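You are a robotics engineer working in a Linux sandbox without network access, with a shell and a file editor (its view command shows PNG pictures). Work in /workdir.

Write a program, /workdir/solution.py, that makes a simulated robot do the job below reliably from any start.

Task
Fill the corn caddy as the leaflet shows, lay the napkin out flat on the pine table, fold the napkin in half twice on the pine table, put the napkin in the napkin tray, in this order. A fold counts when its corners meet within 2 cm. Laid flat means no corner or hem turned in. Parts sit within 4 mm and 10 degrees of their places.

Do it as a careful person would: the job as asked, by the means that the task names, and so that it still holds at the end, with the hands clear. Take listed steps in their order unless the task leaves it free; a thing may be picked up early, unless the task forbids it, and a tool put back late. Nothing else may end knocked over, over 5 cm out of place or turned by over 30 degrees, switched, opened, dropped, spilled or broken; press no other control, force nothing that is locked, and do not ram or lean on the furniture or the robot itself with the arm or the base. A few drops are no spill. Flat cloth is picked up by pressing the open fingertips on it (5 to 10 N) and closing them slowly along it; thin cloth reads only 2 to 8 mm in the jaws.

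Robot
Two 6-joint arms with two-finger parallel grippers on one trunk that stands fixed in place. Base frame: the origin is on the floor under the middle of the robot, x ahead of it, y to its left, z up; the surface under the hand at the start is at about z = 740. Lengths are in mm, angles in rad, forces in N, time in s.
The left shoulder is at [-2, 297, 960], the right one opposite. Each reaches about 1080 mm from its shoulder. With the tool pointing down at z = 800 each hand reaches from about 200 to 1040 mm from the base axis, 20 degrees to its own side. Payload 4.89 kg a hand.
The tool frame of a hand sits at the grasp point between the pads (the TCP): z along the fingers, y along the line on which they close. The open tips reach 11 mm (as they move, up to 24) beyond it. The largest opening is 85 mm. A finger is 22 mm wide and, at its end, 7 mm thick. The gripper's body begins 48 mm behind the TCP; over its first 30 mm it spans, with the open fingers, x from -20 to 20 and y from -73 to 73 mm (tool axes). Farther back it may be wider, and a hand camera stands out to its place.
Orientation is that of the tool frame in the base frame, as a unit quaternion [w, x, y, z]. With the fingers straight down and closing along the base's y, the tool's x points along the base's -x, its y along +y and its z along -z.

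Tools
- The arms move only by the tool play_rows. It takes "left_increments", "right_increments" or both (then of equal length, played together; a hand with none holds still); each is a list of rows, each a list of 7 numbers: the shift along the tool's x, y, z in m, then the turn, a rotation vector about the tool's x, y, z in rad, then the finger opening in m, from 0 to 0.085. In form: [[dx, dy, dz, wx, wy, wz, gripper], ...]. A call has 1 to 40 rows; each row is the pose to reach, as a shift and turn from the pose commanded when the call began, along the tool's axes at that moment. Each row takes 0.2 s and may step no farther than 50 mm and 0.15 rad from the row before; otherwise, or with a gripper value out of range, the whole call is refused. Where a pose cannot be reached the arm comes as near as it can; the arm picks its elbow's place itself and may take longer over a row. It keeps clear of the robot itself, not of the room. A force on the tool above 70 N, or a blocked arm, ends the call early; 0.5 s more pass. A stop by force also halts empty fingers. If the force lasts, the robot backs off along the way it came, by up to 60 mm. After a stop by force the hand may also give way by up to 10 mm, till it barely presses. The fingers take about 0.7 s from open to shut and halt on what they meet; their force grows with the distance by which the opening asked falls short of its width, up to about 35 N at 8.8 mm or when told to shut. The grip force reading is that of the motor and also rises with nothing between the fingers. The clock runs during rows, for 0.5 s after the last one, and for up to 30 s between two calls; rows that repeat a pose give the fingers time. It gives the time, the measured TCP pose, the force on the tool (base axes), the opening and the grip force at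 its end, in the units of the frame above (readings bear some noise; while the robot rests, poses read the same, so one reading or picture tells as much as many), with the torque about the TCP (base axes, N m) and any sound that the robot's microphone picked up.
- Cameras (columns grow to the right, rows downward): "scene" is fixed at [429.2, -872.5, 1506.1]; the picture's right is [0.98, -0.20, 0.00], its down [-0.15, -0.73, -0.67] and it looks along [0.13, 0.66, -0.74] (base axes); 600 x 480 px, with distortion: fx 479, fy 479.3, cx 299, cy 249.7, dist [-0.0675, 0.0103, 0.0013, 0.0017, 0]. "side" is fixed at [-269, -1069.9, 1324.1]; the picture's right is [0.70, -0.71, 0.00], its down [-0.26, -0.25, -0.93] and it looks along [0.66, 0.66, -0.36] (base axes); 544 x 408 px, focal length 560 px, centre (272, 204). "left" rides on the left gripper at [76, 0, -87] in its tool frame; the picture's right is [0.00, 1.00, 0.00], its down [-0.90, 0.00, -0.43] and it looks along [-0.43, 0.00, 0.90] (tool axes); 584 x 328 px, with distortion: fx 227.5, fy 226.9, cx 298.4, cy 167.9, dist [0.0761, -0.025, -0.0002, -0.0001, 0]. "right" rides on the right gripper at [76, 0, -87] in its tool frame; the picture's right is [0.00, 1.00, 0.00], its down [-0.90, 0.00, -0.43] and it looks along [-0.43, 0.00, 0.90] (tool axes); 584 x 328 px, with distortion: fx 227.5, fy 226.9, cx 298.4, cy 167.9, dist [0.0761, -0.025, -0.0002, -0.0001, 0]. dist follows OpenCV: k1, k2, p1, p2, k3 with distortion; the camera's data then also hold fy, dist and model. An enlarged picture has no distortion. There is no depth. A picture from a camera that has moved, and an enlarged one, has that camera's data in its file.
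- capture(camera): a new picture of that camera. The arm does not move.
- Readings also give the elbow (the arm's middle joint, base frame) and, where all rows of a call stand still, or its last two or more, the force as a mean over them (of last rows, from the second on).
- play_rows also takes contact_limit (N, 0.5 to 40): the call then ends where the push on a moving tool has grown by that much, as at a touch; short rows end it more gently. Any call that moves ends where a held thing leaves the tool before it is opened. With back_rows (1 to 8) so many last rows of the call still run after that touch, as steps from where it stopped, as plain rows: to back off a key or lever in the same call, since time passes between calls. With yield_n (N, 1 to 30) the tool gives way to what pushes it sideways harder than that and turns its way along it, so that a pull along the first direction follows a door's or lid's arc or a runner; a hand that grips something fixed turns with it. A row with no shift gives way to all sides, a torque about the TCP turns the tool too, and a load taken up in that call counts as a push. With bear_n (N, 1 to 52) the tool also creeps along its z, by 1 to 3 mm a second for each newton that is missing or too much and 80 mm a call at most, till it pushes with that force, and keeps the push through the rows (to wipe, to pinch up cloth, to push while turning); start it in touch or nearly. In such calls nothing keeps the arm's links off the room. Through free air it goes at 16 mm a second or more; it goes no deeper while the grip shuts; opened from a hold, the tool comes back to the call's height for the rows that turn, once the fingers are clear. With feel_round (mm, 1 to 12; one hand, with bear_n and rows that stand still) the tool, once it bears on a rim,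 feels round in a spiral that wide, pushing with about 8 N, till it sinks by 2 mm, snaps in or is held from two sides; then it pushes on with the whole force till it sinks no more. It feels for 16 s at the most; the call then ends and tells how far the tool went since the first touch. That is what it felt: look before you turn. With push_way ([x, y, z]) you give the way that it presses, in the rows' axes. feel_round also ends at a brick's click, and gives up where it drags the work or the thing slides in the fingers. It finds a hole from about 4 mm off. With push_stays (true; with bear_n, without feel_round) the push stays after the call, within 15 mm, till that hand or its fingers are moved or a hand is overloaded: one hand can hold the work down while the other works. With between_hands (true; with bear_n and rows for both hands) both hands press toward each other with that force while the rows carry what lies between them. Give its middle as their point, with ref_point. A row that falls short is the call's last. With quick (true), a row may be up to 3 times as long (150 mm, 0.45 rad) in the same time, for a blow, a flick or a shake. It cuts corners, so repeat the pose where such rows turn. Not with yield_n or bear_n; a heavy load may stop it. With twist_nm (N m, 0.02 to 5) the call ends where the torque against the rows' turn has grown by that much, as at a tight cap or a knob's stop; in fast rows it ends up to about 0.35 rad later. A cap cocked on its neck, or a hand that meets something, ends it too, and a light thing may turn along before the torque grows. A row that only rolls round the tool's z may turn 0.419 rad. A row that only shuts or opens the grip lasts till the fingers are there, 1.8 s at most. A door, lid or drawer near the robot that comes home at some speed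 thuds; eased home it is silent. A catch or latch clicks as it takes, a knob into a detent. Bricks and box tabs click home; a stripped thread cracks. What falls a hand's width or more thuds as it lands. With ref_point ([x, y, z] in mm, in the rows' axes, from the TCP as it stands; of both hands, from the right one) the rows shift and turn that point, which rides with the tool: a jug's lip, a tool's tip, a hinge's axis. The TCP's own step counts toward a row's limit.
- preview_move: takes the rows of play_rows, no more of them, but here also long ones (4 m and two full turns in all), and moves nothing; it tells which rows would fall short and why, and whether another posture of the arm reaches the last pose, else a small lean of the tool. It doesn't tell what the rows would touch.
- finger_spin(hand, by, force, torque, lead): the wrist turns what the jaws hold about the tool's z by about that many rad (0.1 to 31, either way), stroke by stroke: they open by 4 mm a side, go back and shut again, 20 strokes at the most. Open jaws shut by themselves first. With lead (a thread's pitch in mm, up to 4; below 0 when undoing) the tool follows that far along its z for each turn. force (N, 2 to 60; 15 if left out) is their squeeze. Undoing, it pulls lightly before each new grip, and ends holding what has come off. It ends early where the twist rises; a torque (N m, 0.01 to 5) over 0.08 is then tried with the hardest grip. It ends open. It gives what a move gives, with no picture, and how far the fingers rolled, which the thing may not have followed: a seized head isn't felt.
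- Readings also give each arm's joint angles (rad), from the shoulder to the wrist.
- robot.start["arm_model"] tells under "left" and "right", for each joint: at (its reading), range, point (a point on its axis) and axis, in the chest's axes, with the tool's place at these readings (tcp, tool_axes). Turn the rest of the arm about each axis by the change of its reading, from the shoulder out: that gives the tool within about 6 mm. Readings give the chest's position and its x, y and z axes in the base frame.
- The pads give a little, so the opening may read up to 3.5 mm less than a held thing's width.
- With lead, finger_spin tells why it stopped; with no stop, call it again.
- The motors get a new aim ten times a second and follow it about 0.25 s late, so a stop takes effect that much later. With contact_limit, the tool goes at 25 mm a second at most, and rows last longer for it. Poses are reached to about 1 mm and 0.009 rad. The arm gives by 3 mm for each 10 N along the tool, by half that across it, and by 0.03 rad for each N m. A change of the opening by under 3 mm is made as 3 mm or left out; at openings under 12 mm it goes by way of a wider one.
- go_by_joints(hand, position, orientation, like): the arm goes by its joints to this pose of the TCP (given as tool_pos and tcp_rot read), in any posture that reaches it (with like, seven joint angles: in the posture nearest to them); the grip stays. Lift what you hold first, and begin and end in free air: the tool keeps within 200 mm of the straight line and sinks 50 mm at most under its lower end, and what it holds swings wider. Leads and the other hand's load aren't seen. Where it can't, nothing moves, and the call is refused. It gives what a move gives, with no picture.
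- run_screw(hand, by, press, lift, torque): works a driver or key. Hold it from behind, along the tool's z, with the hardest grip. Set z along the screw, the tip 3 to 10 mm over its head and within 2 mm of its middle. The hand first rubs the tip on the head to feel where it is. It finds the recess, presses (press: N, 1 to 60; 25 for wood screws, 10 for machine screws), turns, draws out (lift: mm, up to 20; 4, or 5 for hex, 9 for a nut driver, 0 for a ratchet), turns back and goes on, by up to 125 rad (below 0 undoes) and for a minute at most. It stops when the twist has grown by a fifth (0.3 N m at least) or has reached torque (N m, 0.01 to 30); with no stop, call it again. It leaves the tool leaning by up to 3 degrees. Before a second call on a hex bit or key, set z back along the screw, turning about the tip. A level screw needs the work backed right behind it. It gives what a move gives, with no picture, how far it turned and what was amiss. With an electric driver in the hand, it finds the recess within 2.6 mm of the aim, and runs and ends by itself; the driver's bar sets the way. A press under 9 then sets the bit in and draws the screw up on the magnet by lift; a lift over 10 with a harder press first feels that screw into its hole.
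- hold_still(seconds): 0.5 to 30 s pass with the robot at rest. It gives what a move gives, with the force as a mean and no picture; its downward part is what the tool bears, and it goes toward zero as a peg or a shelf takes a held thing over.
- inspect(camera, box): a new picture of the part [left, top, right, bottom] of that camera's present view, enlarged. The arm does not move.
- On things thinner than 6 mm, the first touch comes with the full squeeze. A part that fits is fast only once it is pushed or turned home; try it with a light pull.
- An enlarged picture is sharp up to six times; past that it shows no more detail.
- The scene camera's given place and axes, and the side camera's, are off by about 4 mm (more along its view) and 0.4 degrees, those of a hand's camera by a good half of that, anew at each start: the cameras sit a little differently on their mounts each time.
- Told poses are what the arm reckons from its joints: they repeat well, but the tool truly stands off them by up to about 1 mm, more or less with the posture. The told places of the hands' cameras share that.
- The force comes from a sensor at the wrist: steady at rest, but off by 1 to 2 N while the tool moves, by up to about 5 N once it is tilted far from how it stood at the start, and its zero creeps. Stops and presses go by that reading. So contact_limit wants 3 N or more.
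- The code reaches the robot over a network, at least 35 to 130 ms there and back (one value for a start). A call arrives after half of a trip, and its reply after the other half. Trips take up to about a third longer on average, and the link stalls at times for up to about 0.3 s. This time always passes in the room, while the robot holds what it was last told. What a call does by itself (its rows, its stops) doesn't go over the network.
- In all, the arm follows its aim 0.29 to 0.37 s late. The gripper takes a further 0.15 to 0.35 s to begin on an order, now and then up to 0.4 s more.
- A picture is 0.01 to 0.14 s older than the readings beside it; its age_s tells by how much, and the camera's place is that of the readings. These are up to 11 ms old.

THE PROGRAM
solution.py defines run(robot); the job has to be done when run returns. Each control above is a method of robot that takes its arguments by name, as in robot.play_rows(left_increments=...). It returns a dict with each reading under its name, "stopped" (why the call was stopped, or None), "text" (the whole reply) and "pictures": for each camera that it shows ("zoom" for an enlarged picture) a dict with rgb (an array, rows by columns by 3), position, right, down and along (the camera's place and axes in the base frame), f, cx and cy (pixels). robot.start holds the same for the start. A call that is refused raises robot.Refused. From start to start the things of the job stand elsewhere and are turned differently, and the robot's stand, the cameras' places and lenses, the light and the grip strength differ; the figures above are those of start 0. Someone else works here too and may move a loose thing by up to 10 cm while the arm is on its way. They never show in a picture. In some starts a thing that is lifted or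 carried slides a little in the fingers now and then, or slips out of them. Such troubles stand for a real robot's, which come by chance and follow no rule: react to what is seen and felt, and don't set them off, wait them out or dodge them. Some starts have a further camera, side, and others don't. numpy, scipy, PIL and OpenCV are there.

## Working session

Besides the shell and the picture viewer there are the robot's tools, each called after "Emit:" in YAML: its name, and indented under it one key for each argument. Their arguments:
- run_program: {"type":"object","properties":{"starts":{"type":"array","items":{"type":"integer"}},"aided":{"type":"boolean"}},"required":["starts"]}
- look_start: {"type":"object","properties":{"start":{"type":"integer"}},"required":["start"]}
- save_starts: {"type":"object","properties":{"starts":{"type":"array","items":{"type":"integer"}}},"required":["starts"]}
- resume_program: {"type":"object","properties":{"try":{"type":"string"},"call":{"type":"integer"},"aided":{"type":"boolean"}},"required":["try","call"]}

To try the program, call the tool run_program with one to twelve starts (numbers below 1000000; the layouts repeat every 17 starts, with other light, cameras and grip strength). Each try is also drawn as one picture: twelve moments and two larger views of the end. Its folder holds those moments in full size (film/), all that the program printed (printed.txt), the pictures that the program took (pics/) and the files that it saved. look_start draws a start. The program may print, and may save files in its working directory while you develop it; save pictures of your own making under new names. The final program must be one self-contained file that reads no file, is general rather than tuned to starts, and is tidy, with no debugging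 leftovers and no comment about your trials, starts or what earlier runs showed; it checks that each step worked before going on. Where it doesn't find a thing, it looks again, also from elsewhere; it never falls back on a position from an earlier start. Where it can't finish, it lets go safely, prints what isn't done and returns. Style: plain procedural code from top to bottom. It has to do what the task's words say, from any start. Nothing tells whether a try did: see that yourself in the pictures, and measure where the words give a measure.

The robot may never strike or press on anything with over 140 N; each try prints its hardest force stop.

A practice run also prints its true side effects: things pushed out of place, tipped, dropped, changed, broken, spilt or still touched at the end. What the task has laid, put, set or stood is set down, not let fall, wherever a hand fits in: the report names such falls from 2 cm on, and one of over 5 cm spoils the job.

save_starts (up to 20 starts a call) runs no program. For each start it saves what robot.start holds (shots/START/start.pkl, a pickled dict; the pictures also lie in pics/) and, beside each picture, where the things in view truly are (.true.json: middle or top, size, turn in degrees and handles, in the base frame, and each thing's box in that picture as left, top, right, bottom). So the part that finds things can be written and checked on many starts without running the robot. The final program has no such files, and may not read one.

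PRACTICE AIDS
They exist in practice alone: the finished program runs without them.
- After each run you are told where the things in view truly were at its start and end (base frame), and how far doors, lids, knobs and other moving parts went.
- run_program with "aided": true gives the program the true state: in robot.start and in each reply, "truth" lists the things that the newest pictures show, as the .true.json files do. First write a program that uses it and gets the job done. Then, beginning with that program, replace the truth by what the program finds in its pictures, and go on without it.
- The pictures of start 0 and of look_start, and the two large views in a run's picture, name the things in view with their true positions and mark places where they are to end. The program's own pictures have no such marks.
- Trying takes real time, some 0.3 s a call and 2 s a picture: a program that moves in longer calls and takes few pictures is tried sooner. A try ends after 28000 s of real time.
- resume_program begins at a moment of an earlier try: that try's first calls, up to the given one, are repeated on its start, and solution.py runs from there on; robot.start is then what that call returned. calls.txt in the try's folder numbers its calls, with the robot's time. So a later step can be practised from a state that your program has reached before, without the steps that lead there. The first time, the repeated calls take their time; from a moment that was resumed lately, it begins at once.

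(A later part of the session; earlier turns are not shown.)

```bash
cd /workdir && ls && wc -l src/*.py dev/*.py
```

```text
build.sh
dev
pics
runs
shots
solution.py
src
start0
v
   215 src/10_base.py
   225 src/20_shapes.py
   231 src/30_finding.py
   172 src/35_survey.py
   342 src/40_caddy.py
   163 src/50_cloth.py
   670 src/60_napkin.py
    82 dev/base0.py
    38 dev/c1.py
     9 dev/c2.py
    14 dev/c3.py
    18 dev/caddytools.py
    37 dev/cam.py
   148 dev/cloth.py
    86 dev/devtools.py
    12 dev/dry.py
    26 dev/dv.py
    16 dev/e1.py
    36 dev/e10.py
    30 dev/e11.py
   128 dev/e12.py
    37 dev/e13.py
    22 dev/e14.py
     3 dev/e15.py
    18 dev/e16.py
    15 dev/e2.py
    64 dev/e3.py
    14 dev/e4.py
   102 dev/e5.py
   179 dev/e6.py
   184 dev/e7.py
    43 dev/e8.py
    54 dev/e9.py
    11 dev/elbow.py
    27 dev/fake.py
    40 dev/fitdev.py
    18 dev/flatview.py
    29 dev/kin.py
    18 dev/kv.py
    16 dev/maps.py
    14 dev/mm.py
    16 dev/mont.py
     8 dev/n1.py
    17 dev/names.py
   158 dev/nap0.py
   279 dev/nap_v1.py
   329 dev/nap_v2.py
   515 dev/nap_v3.py
   635 dev/nap_v4.py
     7 dev/off.py
    82 dev/p2.py
    18 dev/prim.py
    11 dev/q1.py
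     8 dev/r1.py
    44 dev/r2.py
    19 dev/t.py
     7 dev/t2.py
    13 dev/t3.py
    10 dev/t4.py
    14 dev/t5.py
    10 dev/t6.py
    16 dev/t7.py
    14 dev/t8.py
    12 dev/t9.py
  5848 total
```

```bash
cd /workdir && cat src/60_napkin.py
```

```text
# ---------------------------------------------------------------- looking for the tray and the napkin

def aside(hand, z):
    """A pose beside the lane that keeps this hand out of the other one's way."""
    side = 1 if hand == 'left' else -1
    return at_height(state['lane'] + (-30, side * 310), z), down(-side * 70), 85


def look_down(hand, at, back):
    """Holds a hand's camera high over the table, `back` from `at` towards its own side."""
    side, other, state['bearing'] = 1 if hand == 'left' else -1, HANDS[hand == 'left'], {}
    spot = min(at[0], state['edge'] + 336), min(at[1] + side * (back - 76), 450)
    hurry([{other: aside(other, 1000), hand: (at_height(spot, 1153), down(-side * 90), 85)}, {hand: ()}])


def square_round(centre, half, z=TABLE):
    return at_height(centre, z) + half * np.array([(1, 1, 0), (-1, 1, 0), (-1, -1, 0), (1, -1, 0)])


def footprint(base):
    return SHAPES[base['kind']]['pieces'][0]['half'] * (1, 1, 0) + (5, 5, 0) * np.array(base['kind'] == 'tray')


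def find_tray():
    """Looks for the tray, first where it was last seen, and lays out the lane: the clear strip between it and the caddy."""
    last = [state['tray']['p'][:2]] if 'tray' in state else []
    for spot in last + [state['lane'] + shift for shift in ((-50, 300), (-50, 100), (-50, 480), (100, 300))]:
        look_down('left', spot, 100)
        tray = find_base('tray', [photo(None, 'left')], spot, 330)
        if tray:
            look_down('left', tray['p'], 60)
            tray = find_base('tray', [photo(square_round(tray['p'], 165), 'left')], tray['p'], 120)
        if tray:
            state['tray'] = thing('tray', at_height(tray['p'], TABLE), turned(UP, wrap(heading(tray['R'][:, 0]), 90)))
            low = max(base['p'][1] + np.abs(base['R'][1]) @ footprint(base) for base in (state['caddy'], *state['board']))
            state['lane'][1] = (low + tray['p'][1] - np.abs(tray['R'][1]) @ footprint(tray)) / 2
            dev_tray(tray, low)  #dev
            return True
    return False


def beside(base, points):
    """How far the points lie outside the outline of the caddy, the board or the tray."""
    return (np.abs((points - base['p'][:2]) @ base['R'][:2, :2]) - footprint(base)[:2]).max(-1)


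def clearance(points):
    return np.min([beside(base, points) for base in (state['caddy'], state['tray'], *state['board'])], 0)


def room_at(points):
    """How much bare table there is round each of the points."""
    return np.minimum(points[..., 0] - state['edge'] + 4, clearance(points))


def look_at_napkin(at, back=128, z=TABLE + 2):
    """Maps the napkin from above, with its uppermost layer taken to be at height `z`."""
    hand = HANDS[int(at[1] < state['lane'][1] + 150)]
    look_down(hand, at, back)
    rgb, seen, origin = top_map(photo(square_round(at, 100 + back), hand), at, 300, z)
    cloth = cloth_map(rgb, seen, z > TABLE + 10)
    if cloth:
        cloth['origin'] = origin
    dev_view(rgb, seen, origin, cloth)  #dev
    return cloth


def find_napkin():
    """Looks for the napkin in the lane and then beside it, and once more if it was not all in view."""
    for shift in ((0, 0), (-40, 320), (0, -320), (110, 0), (0, 560)):
        cloth = look_at_napkin(state['lane'] + shift)
        if cloth and cloth['cut']:
            cloth = look_at_napkin(cloth['middle'] + cloth['origin']) or cloth
        if cloth:
            return cloth
    return None


# ---------------------------------------------------------------- holding the napkin

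ON_TABLE = TABLE + TIP + 5          # TCP height with the fingertips just above the cloth
PLATFORM = 150                      # the front of the robot's own stand
OVERHANG = 16                       # so much of the napkin sticks out over the table's edge without drooping
SCOOP = 32                          # the lean of the fingers when one of them reaches under it


def abreast(centre, facing, span, z, opening=None, rows=1, tilt=0):
    """A leg with the fingertips of both hands on a line through `centre` that lies across `facing`.

    The cameras are on the outside. Till the next look a hand may have been given a splay, which points it outwards
    and keeps its wrist off its shoulder, or half a turn, which keeps its last joint off its stop.
    """
    across = towards(facing + 90)
    leg = {'rows': rows}
    for hand, side in zip(HANDS, (1, -1)):
        lean, (spin, splay) = turned([*across, 0], -tilt), state['bearing'].get(hand, (0, 0))
        R = lean @ down(facing - side * 90 + spin, -splay)
        tip = at_height(centre + side * across * span / 2, z - TIP) + 11 * towards(splay)[1] * lean[:, 2]
        leg[hand] = (tip - TIP * R[:, 2], R, opening)
    return leg


def at_rest(rows=1):
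    return {'left': (), 'right': (), 'rows': rows}


def line_of(left, right):
    return (left + right) / 2, wrap(heading(left - right) - 90), dist(left, right)


def hands_line():
    return line_of(*[(p + TIP * R[:, 2])[:2] for p, R in map(pose, HANDS)])


def hands_for(p, q):
    """The two points as (left, right) for two hands at once, or None where the arms or the fingers have no room for that."""
    options = []
    for left, right in ((p, q), (q, p)):
        facing = line_of(left, right)[1]
        reach = max(dist(left, ARM_AXIS['left']), dist(right, ARM_AXIS['right']))
        wrists = left + 100 * unit((60, 290) - left), right + 100 * unit((60, -290) - right)
        room = min(dist(a, b) for a in (left, wrists[0]) for b in (right, wrists[1]))
        if -93 <= facing <= 112 and reach < 885 and room > 128 and room_at(np.array([p, q])).min() > 13:
            options.append((abs(facing) + reach / 10, left, right))
    return min(options, key=lambda option: option[0])[1:] if options else None


def holding(hand):
    return 0.6 < width(hand) < 20 and state['opening'][hand] == 0


def closing(opening):
    """The openings, row by row, by which the fingers shut slowly."""
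    return [*np.linspace(opening, 13, int((opening - 13) / 3.3) + 1), 0, 0, 0]


def press_shut(hands, force, resting=()):
    """Presses the open fingertips on the cloth and draws them slowly together; `resting` hands only press."""
    legs = [{**{h: () for h in resting}, **{h: (pose(h)[0] + pose(h)[1][:, 0] * 0.4 * (-1) ** k, None, gap) for h in hands}}
            for k, gap in enumerate(closing(max(state['opening'][h] for h in hands)))]
    if not glide(legs, bear_n=force):
        glide([{h: (pose(h)[0] + UP, None, 0) for h in hands}])


def come_down(left, right, opening, clear=0, tilt=0):
    """Brings the fingertips to just above two points of the cloth, and tells whether they got there."""
    centre, facing, span = line_of(left, right)
    goal = abreast(centre, facing, span, ON_TABLE + clear, rows=2, tilt=tilt)
    way = [abreast(centre, facing, max(span, 240), 900, opening), abreast(centre, facing, span, 840, tilt=tilt)]
    if clearance(np.array([left, right])).min() > 24 + opening / 2:
        hurry(way + [goal])
    elif hurry(way + [abreast(centre, facing, span, 802, tilt=tilt)]):
        glide([goal], contact_limit=15)
    if not all(dist(pose(h)[0], goal[h][0]) < 8 for h in HANDS): log('SHORT', info())  #dev
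    return all(dist(pose(h)[0], goal[h][0]) < 8 for h in HANDS)


def rise(z=865):
    hurry([{h: (at_height(pose(h)[0], max(pose(h)[0][2], z)),) for h in HANDS}])


def pinch(left, right, opening, force, shifts):
    """Pinches the cloth up at two points; a hand that gets or keeps nothing tries again, wider and shifted."""
    if not come_down(left, right, opening):
        return False
    aims, hands = dict(zip(HANDS, (left, right))), HANDS
    for k in range(4):
        if k:
            aims = {h: aims[h] + shift * (h in hands) for h, shift in zip(HANDS, shifts)}
            glide([{h: (at_height(aims[h], ON_TABLE + 14),) for h in hands}, {**{h: (None, None, opening + 5 * k) for h in hands}, 'rows': 3},
                   {**{h: (at_height(aims[h], ON_TABLE),) for h in HANDS}, 'rows': 2}])
        press_shut(hands, force + 4 * bool(k))
        log('pinch', k, info())  #dev
        if max(map(width, HANDS)) > 3:
            glide([{**{h: (at_height(aims[h], ON_TABLE + 26),) for h in HANDS}, 'rows': 2}, at_rest(2)])
            log('lifted', info())  #dev
        hands = [h for h in HANDS if width(h) < 1.1]
        if not hands:
            break
    return all(holding(h) for h in HANDS)


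def carry(legs, **options):
    return glide(legs, carrying=True, **options) and all(holding(h) for h in HANDS)


def open_and_rise(opening):
    glide([{**{h: (None, None, opening) for h in HANDS}, 'rows': 3}, at_rest()])
    rise()


def let_slide_out(ahead, tilt, opening=22):
    """Opens the leaning hands off the finger that lies under the cloth, and draws that finger out forwards."""
    lean = np.radians(tilt)
    places = {h: pose(h)[0] + np.r_[-np.cos(lean) * ahead, np.sin(lean)] * opening / 2 for h in HANDS}
    glide([{**{h: (places[h], None, opening) for h in HANDS}, 'rows': 3}, at_rest(),
           {**{h: (places[h] + np.r_[ahead * 0.6 * tilt, 4],) for h in HANDS}, 'rows': 3},
           {h: (places[h] + np.r_[ahead * 0.6 * tilt, 95],) for h in HANDS}])


def lay_down_held():
    """Lays whatever the hands still hold of the napkin down in the lane, and lets go."""
    log('LOST', info())  #dev
    holders, lane = [h for h in HANDS if holding(h)], state['lane']
    lifted = any(pose(h)[0][2] > 850 or clearance(pose(h)[0][:2]) < 10 for h in holders)
    if lifted:
        rise(1000)
    if lifted and len(holders) == 1:
        hand, other = holders[0], HANDS[holders[0] == 'left']
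        hurry([{other: aside(other, 1080), hand: (at_height(lane - (130, 0), 1200), down(-90 if hand == 'left' else 90))}])
        glide([{hand: (at_height(lane + (190, 0), 790),)}, {hand: (at_height(lane + (200, 0), ON_TABLE + 2),)}])
    elif lifted:
        span = hands_line()[2]
        glide([abreast(lane - (90, 0), 0, span, 1100), abreast(lane + (150, 0), 0, span, ON_TABLE + 4)])
    elif holders:
        glide([{h: (at_height(pose(h)[0], ON_TABLE + 2),) for h in holders}], contact_limit=6)
    open_and_rise(50)


def slide(left, right, turn, shift, stretch=0):
    """Presses the shut fingertips on two points of the napkin, turns it about the left one and shifts it."""
    _, facing, span = line_of(left, right)
    steps = np.linspace(0, 1, 6 + int(abs(turn) / 12 + dist(shift, 0) / 30))[1:]
    path = np.array([(left + f * shift, left + f * shift - towards(facing + f * turn + 90) * (span + f * stretch)) for f in steps])
    legs = [abreast(*line_of(*points), ON_TABLE + 1) for points in path]
    return bool(hands_for(left, right) and clearance(path).min() > 13 and come_down(left, right, 0, 1) and playable(legs) and
                glide([at_rest(4), *legs, at_rest()], turn=0.148, bear_n=6))


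def slide_to_edge(outline, left, right, y=None, stretch=0):
    """Slides the napkin till the first side of its outline, given from the left, overhangs the table's edge. Gives the new outline."""
    turn = wrap(90 - heading(outline[0] - outline[1]))
    moved = (outline - left) @ turned(UP, -turn)[:2, :2] + left
    shift = np.array([state['edge'] - OVERHANG - moved[0, 0], 0 if y is None else y - moved[:2, 1].mean()])
    return moved + shift if slide(left, right, turn, shift, stretch) else None


def scoop(y, span, thick=0):
    """The legs that bring one finger of each hand before the table's edge, then under what overhangs, and then shut on that."""
    def lower_tip(x, z, lean, rows, opening=85, asked=85):
        sin, cos = towards(90 - lean)
        short = TIP - reach_of_tips(opening)
        centre = np.array([max(state['edge'] + x + cos * opening / 2 + sin * short, PLATFORM + 121), y])
        return abreast(centre, 0, span, z + TIP + sin * opening / 2 - cos * short, asked, rows, lean)
    low = TABLE - 37 + thick
    return ([lower_tip(-29, TABLE + 50, 12, 2), lower_tip(-29, TABLE + 25, 12, 1)],
            [lower_tip(-29, low + 25, 19, 2), lower_tip(-12, low, SCOOP, 4), lower_tip(-4, low + 3, SCOOP, 2)],
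            [lower_tip(-4, TABLE + 6, SCOOP, 5), lower_tip(-2, TABLE + 7, SCOOP, 1), lower_tip(0, TABLE + 8, SCOOP, 1, 85, 73),
             lower_tip(6, TABLE + 11, SCOOP, 5, 24, 13), lower_tip(7, TABLE + 12, SCOOP, 2, 2, 0)])


def splay_to_scoop(y, span):
    """Gives the hand that is nearer its shoulder the least splay with which the scoop can be made, if there is one."""
    for splay in (0, 8, 15, 22, 28, 34, 40):
        state['bearing'] = {HANDS[int(y < 0)]: (0, splay)}
        if playable([in_lane(150, 950, 300), *sum(scoop(y, span + 8), []), in_lane(35, 812, span + 8, 20)]):
            log('splay', splay)  #dev
            return True
    state['bearing'] = {}
    return False


def take_by_faces(y, span, thick=0):
    """Scoops the overhanging side up with one finger of each hand and shuts the other one on it from above."""
    before, under, shut = scoop(y, span, thick)
    if hurry([{h: (at_height(pose(h)[0], 815),) for h in HANDS}, *before]) and glide(under):
        peek('under')  #dev
        glide([*shut, at_rest()])
    peek('faces')  #dev
    return all(holding(h) for h in HANDS)


def room_to_scoop():
    return state['edge'] - PLATFORM > 90


# ---------------------------------------------------------------- laying the napkin flat

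FLAP = 46                           # pinches stay this far from a hem, so that they crease no corner


def footing(cloth, point, along, opening):
    """The place near `point` where both open fingertips stand on the cloth, clear of everything else."""
    near = point + np.dstack(np.meshgrid(np.arange(-50, 51, 1.5), np.arange(-50, 51, 1.5))).reshape(-1, 2)
    half = opening / 2
    feet = near[:, None] + [a * along + b * left_of(along) for a in (-8, 0, 8) for b in (-half - 5, -half, 0, half, half + 5)]
    cover = sample(cloth['mask'], feet).mean(1) - (room_at(feet + cloth['origin']).min(1) < 8)
    return near[np.argmax(cover * 120 - dist(near, point))] + cloth['origin']


def choose_hem(cloth, way, sideways):
    """The hands' points at the best hem, its inward direction and whether it is a whole side.

    The hem that trailed when the napkin was last drawn along `way` is preferred: the other one may be turned under.
    """
    best = None
    for score, a, b, straight in hems(cloth) if cloth['share'] > 0.33 else []:
        along = unit(b - a)
        inward = left_of(along)
        score *= 1 + (0.2 * abs(inward[1]) if sideways else 0.35 * way * inward[0]) + 0.06 * np.random.rand()
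        if score > (best[0] if best else 115):
            points = hands_for(footing(cloth, a + 14 * along + FLAP * inward, along, 40),
                               footing(cloth, b - 14 * along + FLAP * inward, along, 40))
            if points:
                best = score, points, inward, dist(a, b) > 305 and straight > 0.9
    return best and best[1:]


def choose_tips(cloth, way):
    """The hands' points near two tips of a heap that have all the rest on one side, and the way to that rest."""
< truncated lines 313-399 >
...n None


def turn_over(ends, points):
    """Takes the near hem by its faces, which creases nothing, and lays the napkin down on its other side."""
    y, span, end = state['lane'][1], min(dist(*ends), SIDE) - 38, min(388, 762 - state['edge'])
    if not splay_to_scoop(y, span):
        return 0
    if not (slide_to_edge(ends, *points, y, 4) is not None and take_by_faces(y, span) and
            carry([in_lane(35, 812, span, 20, 2), in_lane(70, 1030, span, 8), in_lane(-25, 1135, span, -15)], step=70, quick=True) and
            carry(over_the_edge(span, SIDE - 18) + [in_lane(end - 48, 826, span, -24), in_lane(end, 779, span, -30, 3)])):
        lay_down_held()
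        return 0
    let_slide_out(towards(0), 30)
    return 1


def draw_back(cloth):
    """Draws a napkin that hangs over the table's edge back on to the table by its far corners."""
    hem = end_hem(cloth, 1, 12, 260)
    if hem:
        (centre, facing, _), lane = line_of(*hem[1]), state['lane']
        slide(*hem[1], -facing, np.array([lane[0] + 175 - centre[0], np.clip(lane[1] - centre[1], -30, 30)]), 6)
        rise()


def shortfalls(cloth, sheet):
    """The places where the hem of a nearly open napkin is turned in, each with the way from there to where it belongs."""
    outline, found = cloth['outline'] + cloth['origin'], []
    rim, short = sheet['rim'].reshape(-1, 2), -sheet['excess'].ravel()
    while 6.5 < short.max() < 21 and len(found) < 4:
        place = rim[short.argmax()]
        crease = outline[dist(outline, place).argmin()]
        found.append((crease, unit(place - crease) * (short.max() + 1)))
        short[dist(rim, place) < 70] = 0
    return found


def stroke_out(crease, way):
    """Pushes a turned-up bit of the hem over outwards with the side of the shut fingertips, and smooths it down."""
    depth, out = dist(way, 0), unit(way)
    path = np.array([at_height(crease + (front - 11) * out, ON_TABLE + up) for front, up in
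                     ((-depth - 11, -1), (4 - 0.8 * depth, -1), (0, 0.4 * depth - 1), (depth + 6, 0.15 * depth))])
    hand, other = HANDS if crease[1] > state['lane'][1] else HANDS[::-1]
    log('STROKE', crease.round(), way.round(), room_at(path[:, :2]).min().round())  #dev
    if room_at(path[:, :2]).min() > 12:
        hurry([{other: aside(other, 1000), hand: (at_height(path[0], 870), down(wrap(heading(out), 180)), 0)}, {hand: (path[0] + 12 * UP,)}])
        glide([{hand: (p,)} for p in path], contact_limit=8)
        peek('stroke', hand)  #dev
        glide([{hand: (at_height(pose(hand)[0], ON_TABLE - 4),)}], contact_limit=4)
        rise()


def flaws(sheet):
    """How far the worst hem, and the worst corner, of the uppermost layer falls short."""
    short = np.clip(-sheet['excess'], 0, None)
    return short[:, 2:-2].max(), (short[:, 0] - np.hypot(short[:, 2], np.roll(short[:, -3], 1))).max()


def lay_flat():
    """Spreads the napkin until it is seen to lie flat, square in the lane. Gives its sheet, or None.

    A hem that trails comes out flat, so the passes go end for end; when that gains nothing, a side is taken instead.
    """
    way, misses, turns, share, stroked = 0, 0, 0, 0, False
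    for attempt in range(40):
        cloth = find_napkin()
        if cloth and (way < 0 or cloth['share'] > 0.93) and cloth['outline'][:, 0].min() + cloth['origin'][0] < state['edge'] + 4:
            draw_back(cloth)
            cloth = find_napkin()
        if cloth is None:
            return None
        if dev_late(): return None  #dev
        sheet = top_layer(cloth)
        hem, corner = flaws(sheet) if sheet else (SIDE, SIDE)
        if hem < 9 and corner < 6.5 and cloth['share'] > 0.95 and hands_for(*midline(sheet)):
            return sheet
        if sheet and not stroked and shortfalls(cloth, sheet):
            for crease, short in shortfalls(cloth, sheet):
                stroke_out(crease, short)
            stroked = True
            continue
        stuck = turns > 2 or turns > 1 and cloth['share'] < share + 0.03
        near = room_to_scoop() and not stuck and end_hem(cloth, -1, 20, 250 if cloth['share'] < 0.78 else 334)
        narrow = cloth['share'] > 0.78 and not end_hem(cloth, -1, 20, 334)
        choice = near or choose_hem(cloth, way, stuck and way or narrow)
        heap, choice = not choice, choice or choose_tips(cloth, way)
        log('TURN' if near else 'PASS', choice and not near and (choice[1].round(1), bool(choice[2]), heap))  #dev
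        if not choice or misses >= 2:
            fetch(cloth)
            way, misses = 0, 0
        else:
            way = turn_over(*near) if near else spread(*choice, heap)
            misses = 0 if way else misses + 1
        turns, share, stroked = (turns + 1 if way else 3) if near else 0, cloth['share'], False
    return None


# ---------------------------------------------------------------- folding the napkin and putting it away

def midline(sheet):
    """The two points, near one first, at which the flat napkin is pinched for its first fold."""
    near, far = sheet['rim'][[1, 3], 12]
    insets = 15 - np.minimum(sheet['excess'][[1, 3], 12], 0)
    return near + insets[0] * unit(far - near), far - insets[1] * unit(far - near)


def corners_of(cloth):
    """The corners of the folded napkin: near left, near right, far right and far left."""
    box = box_of(cloth) + cloth['origin']
    near, far = np.split(box[np.argsort(box[:, 0])], 2)
    return np.array([*near[np.argsort(-near[:, 1])], *far[np.argsort(far[:, 1])]])


def within(box, k, onward, backward):
    """The point that lies so far along the two sides of the box from its corner `k`."""
    return box[k] + onward * unit(box[(k + 1) % 4] - box[k]) + backward * unit(box[k - 1] - box[k])


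def fold_over(facing, ahead, end, run, taut, bite, lean):
    """With the fold line `bite` deep in the fingers: lifts the napkin clear and draws it down along `ahead` to `end`."""
    centre, was, span = hands_line()
    hang = ON_TABLE + SIDE / 2 - bite
    start, tilt = end - run * ahead, -lean * np.sign(ahead @ towards(facing))
    held = carry([abreast(centre, was, span - 1, 800, rows=2), abreast(centre, was, span - 1, 860, rows=2),
                  abreast(centre, was, taut, hang + 18, rows=2),
                  abreast(start, facing, taut, hang + 18, rows=4), abreast(start, facing, taut, hang + 10, rows=2)])
    if held and carry([abreast(start + 0.3 * run * ahead, facing, taut, hang - 32, rows=3, tilt=0.4 * tilt),
                       abreast(end - 0.3 * run * ahead, facing, taut, 795, tilt=0.85 * tilt),
                       abreast(end - 30 * ahead, facing, taut, 778, rows=2, tilt=tilt),
                       abreast(end, facing, taut, ON_TABLE + 5, rows=2, tilt=tilt)]):
        let_slide_out(ahead, lean)
    else:
        lay_down_held()


def half_gap(half):
    """How far the upper corners of the halved napkin are from those beneath, going by how the lower layer stands out."""
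    rim, excess = half['rim'], half['excess']
    along = unit(rim[2, -1] - rim[2, 0])
    gaps = []
    for skew, end, hem, fold in (((rim[0, 0] - rim[2, -1]) @ along, excess[3, 21], excess[0, 2], excess[2, 22]),
                                 ((rim[2, 0] - rim[0, -1]) @ along, excess[1, 3], excess[0, 22], excess[2, 2])):
        gaps.append(np.hypot(end if end > 3 else max(skew - 3, 0), hem if hem > 3 else 2 * max(fold, 0)))
    log('gap', np.round(gaps), np.round([half['beyond'], flaws(half)[1]]))  #dev
    return max(gaps)


def first_fold(sheet):
    """Folds the flat napkin over the midline that runs away from the robot. Gives its corners if they meet."""
    far_hand = HANDS[int(state['lane'][1] < 70)]
    points, state['bearing'] = midline(sheet)[::1 if far_hand == 'right' else -1], {far_hand: (180, 0)}
    along = unit(points[0] - points[1])
    if not pinch(*points, 42, 12, (-4 * along, 4 * along)):
        return lay_down_held()
    _, facing, span = hands_line()
    fold_over(90 * np.sign(facing), towards(-90), state['lane'] + (-38, -50), 220, span + SIDE - 32 - dist(*points), 17, 30)
    cloth = look_at_napkin(state['lane'] + (-30, 20), 110, TABLE + 4)
    half = cloth and top_layer(cloth, 1, sheet['red_corner'])
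    return corners_of(cloth) if half and half_gap(half) < 13 and half['beyond'] < 25 and flaws(half)[1] < 11 else None


def quarter_gap(quarter, mirrored=False):
    """How far apart the four corners of the folded napkin are, going by how the lower layers stand out round the top one."""
    excess = quarter['excess'][[0, 3, 2, 1], ::-1] if mirrored else quarter['excess']
    lengthwise = max(excess[3, 19:22].max(), 0) + 2 * max(excess[1, 3:6].mean() + 1, 0)
    crosswise = max(excess[0, 3:6].max(), 0) + max(excess[2, 19:22].max() + 1, 0)
    log('gap', np.round([excess[3, 19:22].max(), excess[1, 3:6].mean(), excess[0, 3:6].max(), excess[2, 19:22].max(), quarter['beyond'], np.hypot(lengthwise, crosswise)]))  #dev
    return np.hypot(lengthwise, crosswise)


def fold_end_over(box):
    """Takes the near end of the halved napkin by its faces and lays it on the far end. Gives the middle of the result."""
    box = slide_to_edge(box, within(box, 0, 18, 25), within(box, 1, 25, 18))
    if box is None or not take_by_faces(box[:2, 1].mean(), dist(*box[:2]) - 30):
        return lay_down_held()
    (centre, _, span), (end, facing, _) = hands_line(), line_of(box[3], box[2])
    way = end - 21 * towards(facing) - centre
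    if not carry([abreast(centre + f * way, f * facing, span + 3, TABLE + TIP + z, None, rows, tilt) for f, z, tilt, rows in
                  ((0.1, 50, 24, 2), (0.43, 145 + state['up'], 10, 4), (0.53, 145 + state['up'], 0, 2), (0.72, 110 + state['up'], -15, 3), (0.87, 63 + state['up'], -25, 3), (1, 15, -30, 3))]):
        return lay_down_held()
    let_slide_out(towards(facing), 30)
    return end - (SIDE / 4, 0)


def fold_by_midline(box):
    """Folds the halved napkin over its short midline, for want of room at the table's edge. Gives the middle of the result.

    The right hand pinches at the folded edge. The left one shuts on the open edge while the right one
    drags the napkin along, so that the table doesn't hold the lower layer back.
    """
    left, right = box[[0, 3]].mean(0), box[[1, 2]].mean(0)
    along, opening = unit(right - left), 51
    if not come_down(left + 19 * along, right - 12 * along, opening):
        return lay_down_held()
    press_shut(['right'], 10, ['left'])
    p, q = pose('left')[0], pose('right')[0]
    glide([at_rest()] + [{'left': (p + at_height(6 * k * along, 0), None, gap), 'right': (q + at_height((6 * k + 3) * along, 0),)}
                         for k, gap in enumerate([opening] + closing(opening), 1)] + [at_rest()], bear_n=14)
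    fold_over(0, towards(180), state['lane'] + (-120, 10), 300, hands_line()[2] - 1, 22, 30)
    return state['lane'] + (-50, 10)


def second_fold(box, red_corner):
    """Folds the halved napkin again, with the fold towards the robot. Gives its corners if they meet."""
    at = fold_end_over(box) if room_to_scoop() else fold_by_midline(box)
    cloth = at is not None and look_at_napkin(at, 50, TABLE + 7)
    quarter = cloth and top_layer(cloth, 2, -red_corner if room_to_scoop() else red_corner)
    return corners_of(cloth) if quarter and quarter_gap(quarter) < state['most'] else None


def take_first_fold(box):
    """Turns the folded napkin so that its first fold overhangs the table's edge, and takes that by its faces."""
    box = slide_to_edge(np.roll(box, -1, 0), within(box, 0, 20, 32), within(box, 2, 28, 20))
    return box is not None and take_by_faces(box[1, 1] + 82, 134, 5)


def shove_up_fold(box):
    """Holds the folded napkin down with one finger of each hand while the other shoves its last fold up against it."""
    inward = at_height(left_of(unit(box[1] - box[0])), 0)
    if come_down(within(box, 0, 16, 12), within(box, 1, 12, 16), 36, 4, 6):
        glide([{h: (pose(h)[0] + inward * (36 - max(gap, 6)) / 2, None, gap) for h in HANDS} for gap in [36] + closing(36)], bear_n=8)
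    return all(holding(h) for h in HANDS)


def tray_path(way, back, span):
    """The legs that draw the hanging napkin into the tray, `way` along it from `back` behind its middle, and then rise from it."""
    tray, facing = state['tray']['p'][:2], heading(state['tray']['R'][:, 0])
    return [abreast(tray + forward * way * towards(facing), facing, span, z, None, rows, -way * lean) for forward, z, lean, rows in
            ((-back - 5, 975, 15, 1), (-back, 938, 15, 3), (-back * 0.67 - 5, 920, 20, 2), (-50, 888, 25, 2), (0, 838, 25, 2),
             (45, 800, 20, 2), (68, ON_TABLE + 15, 20, 2), (70, ON_TABLE + 110, 20, 1))]


def into_tray(box, red_corner):
    """Draws the folded napkin in over the tray's rim, which keeps its free edges straight. Tells whether it lies folded there."""
    if not (find_tray() and (take_first_fold(box) if room_to_scoop() else shove_up_fold(box))):
        return lay_down_held()
    centre, was, span = hands_line()
    tray, facing = state['tray']['p'][:2], heading(state['tray']['R'][:, 0])
    lift = [abreast(centre + (25, 0), was, span, 815, rows=2, tilt=22), abreast(centre + (110, 0), was, span, 975, tilt=15)]
    options = [(way, tray_path(way, back, span)) for back in (150, 125, 85) for way in (-1, 1)]
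    way, path = next((option for option in options if playable(lift + option[1])), options[0])
    log('way', way, [o[1] is path for o in options].index(True))  #dev
    ahead = way * towards(facing)
    if not (carry(lift + path[:2]) and carry(path[2:-1])):
        return lay_down_held()
    let_slide_out(ahead, 20, 30)
    (x, y), side = red_corner, towards(facing + 90)
    red_corner, hems_side = (y * ahead - way * x * side, -ahead) if room_to_scoop() else (way * x * ahead + y * side, side)
    cloth = look_at_napkin(tray, 50, TABLE + 13)
    quarter = cloth and top_layer(cloth, 2, red_corner, hems_side)
    return bool(quarter and quarter_gap(quarter, way > 0) < state['most'] + 4 and
                beside(state['tray'], cloth['outline'] + cloth['origin']).max() < 0)


def put_napkin_away():
    """Lays the napkin flat, folds it twice and puts it in the tray, starting over when a step fails. Gives what is not done."""
    state['lane'] = np.array([state['edge'] + 230, state['caddy']['p'][1] + 320])
    if not find_tray():
        return 'the tray was not found, and the napkin was left alone'
    for attempt in range(6):
        sheet = lay_flat()
        if sheet is None:
            return 'the napkin is not laid flat, folded or put in its tray'
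        log('FOLD1')  #dev
        half = first_fold(sheet)
        if half is not None: log('FOLD2')  #dev
        quarter = None if half is None else second_fold(half, sheet['red_corner'])
        if quarter is not None: log('TRAY')  #dev
        if quarter is not None and into_tray(quarter, sheet['red_corner']):
            return None
    return 'the napkin is not neatly folded in its tray'
```

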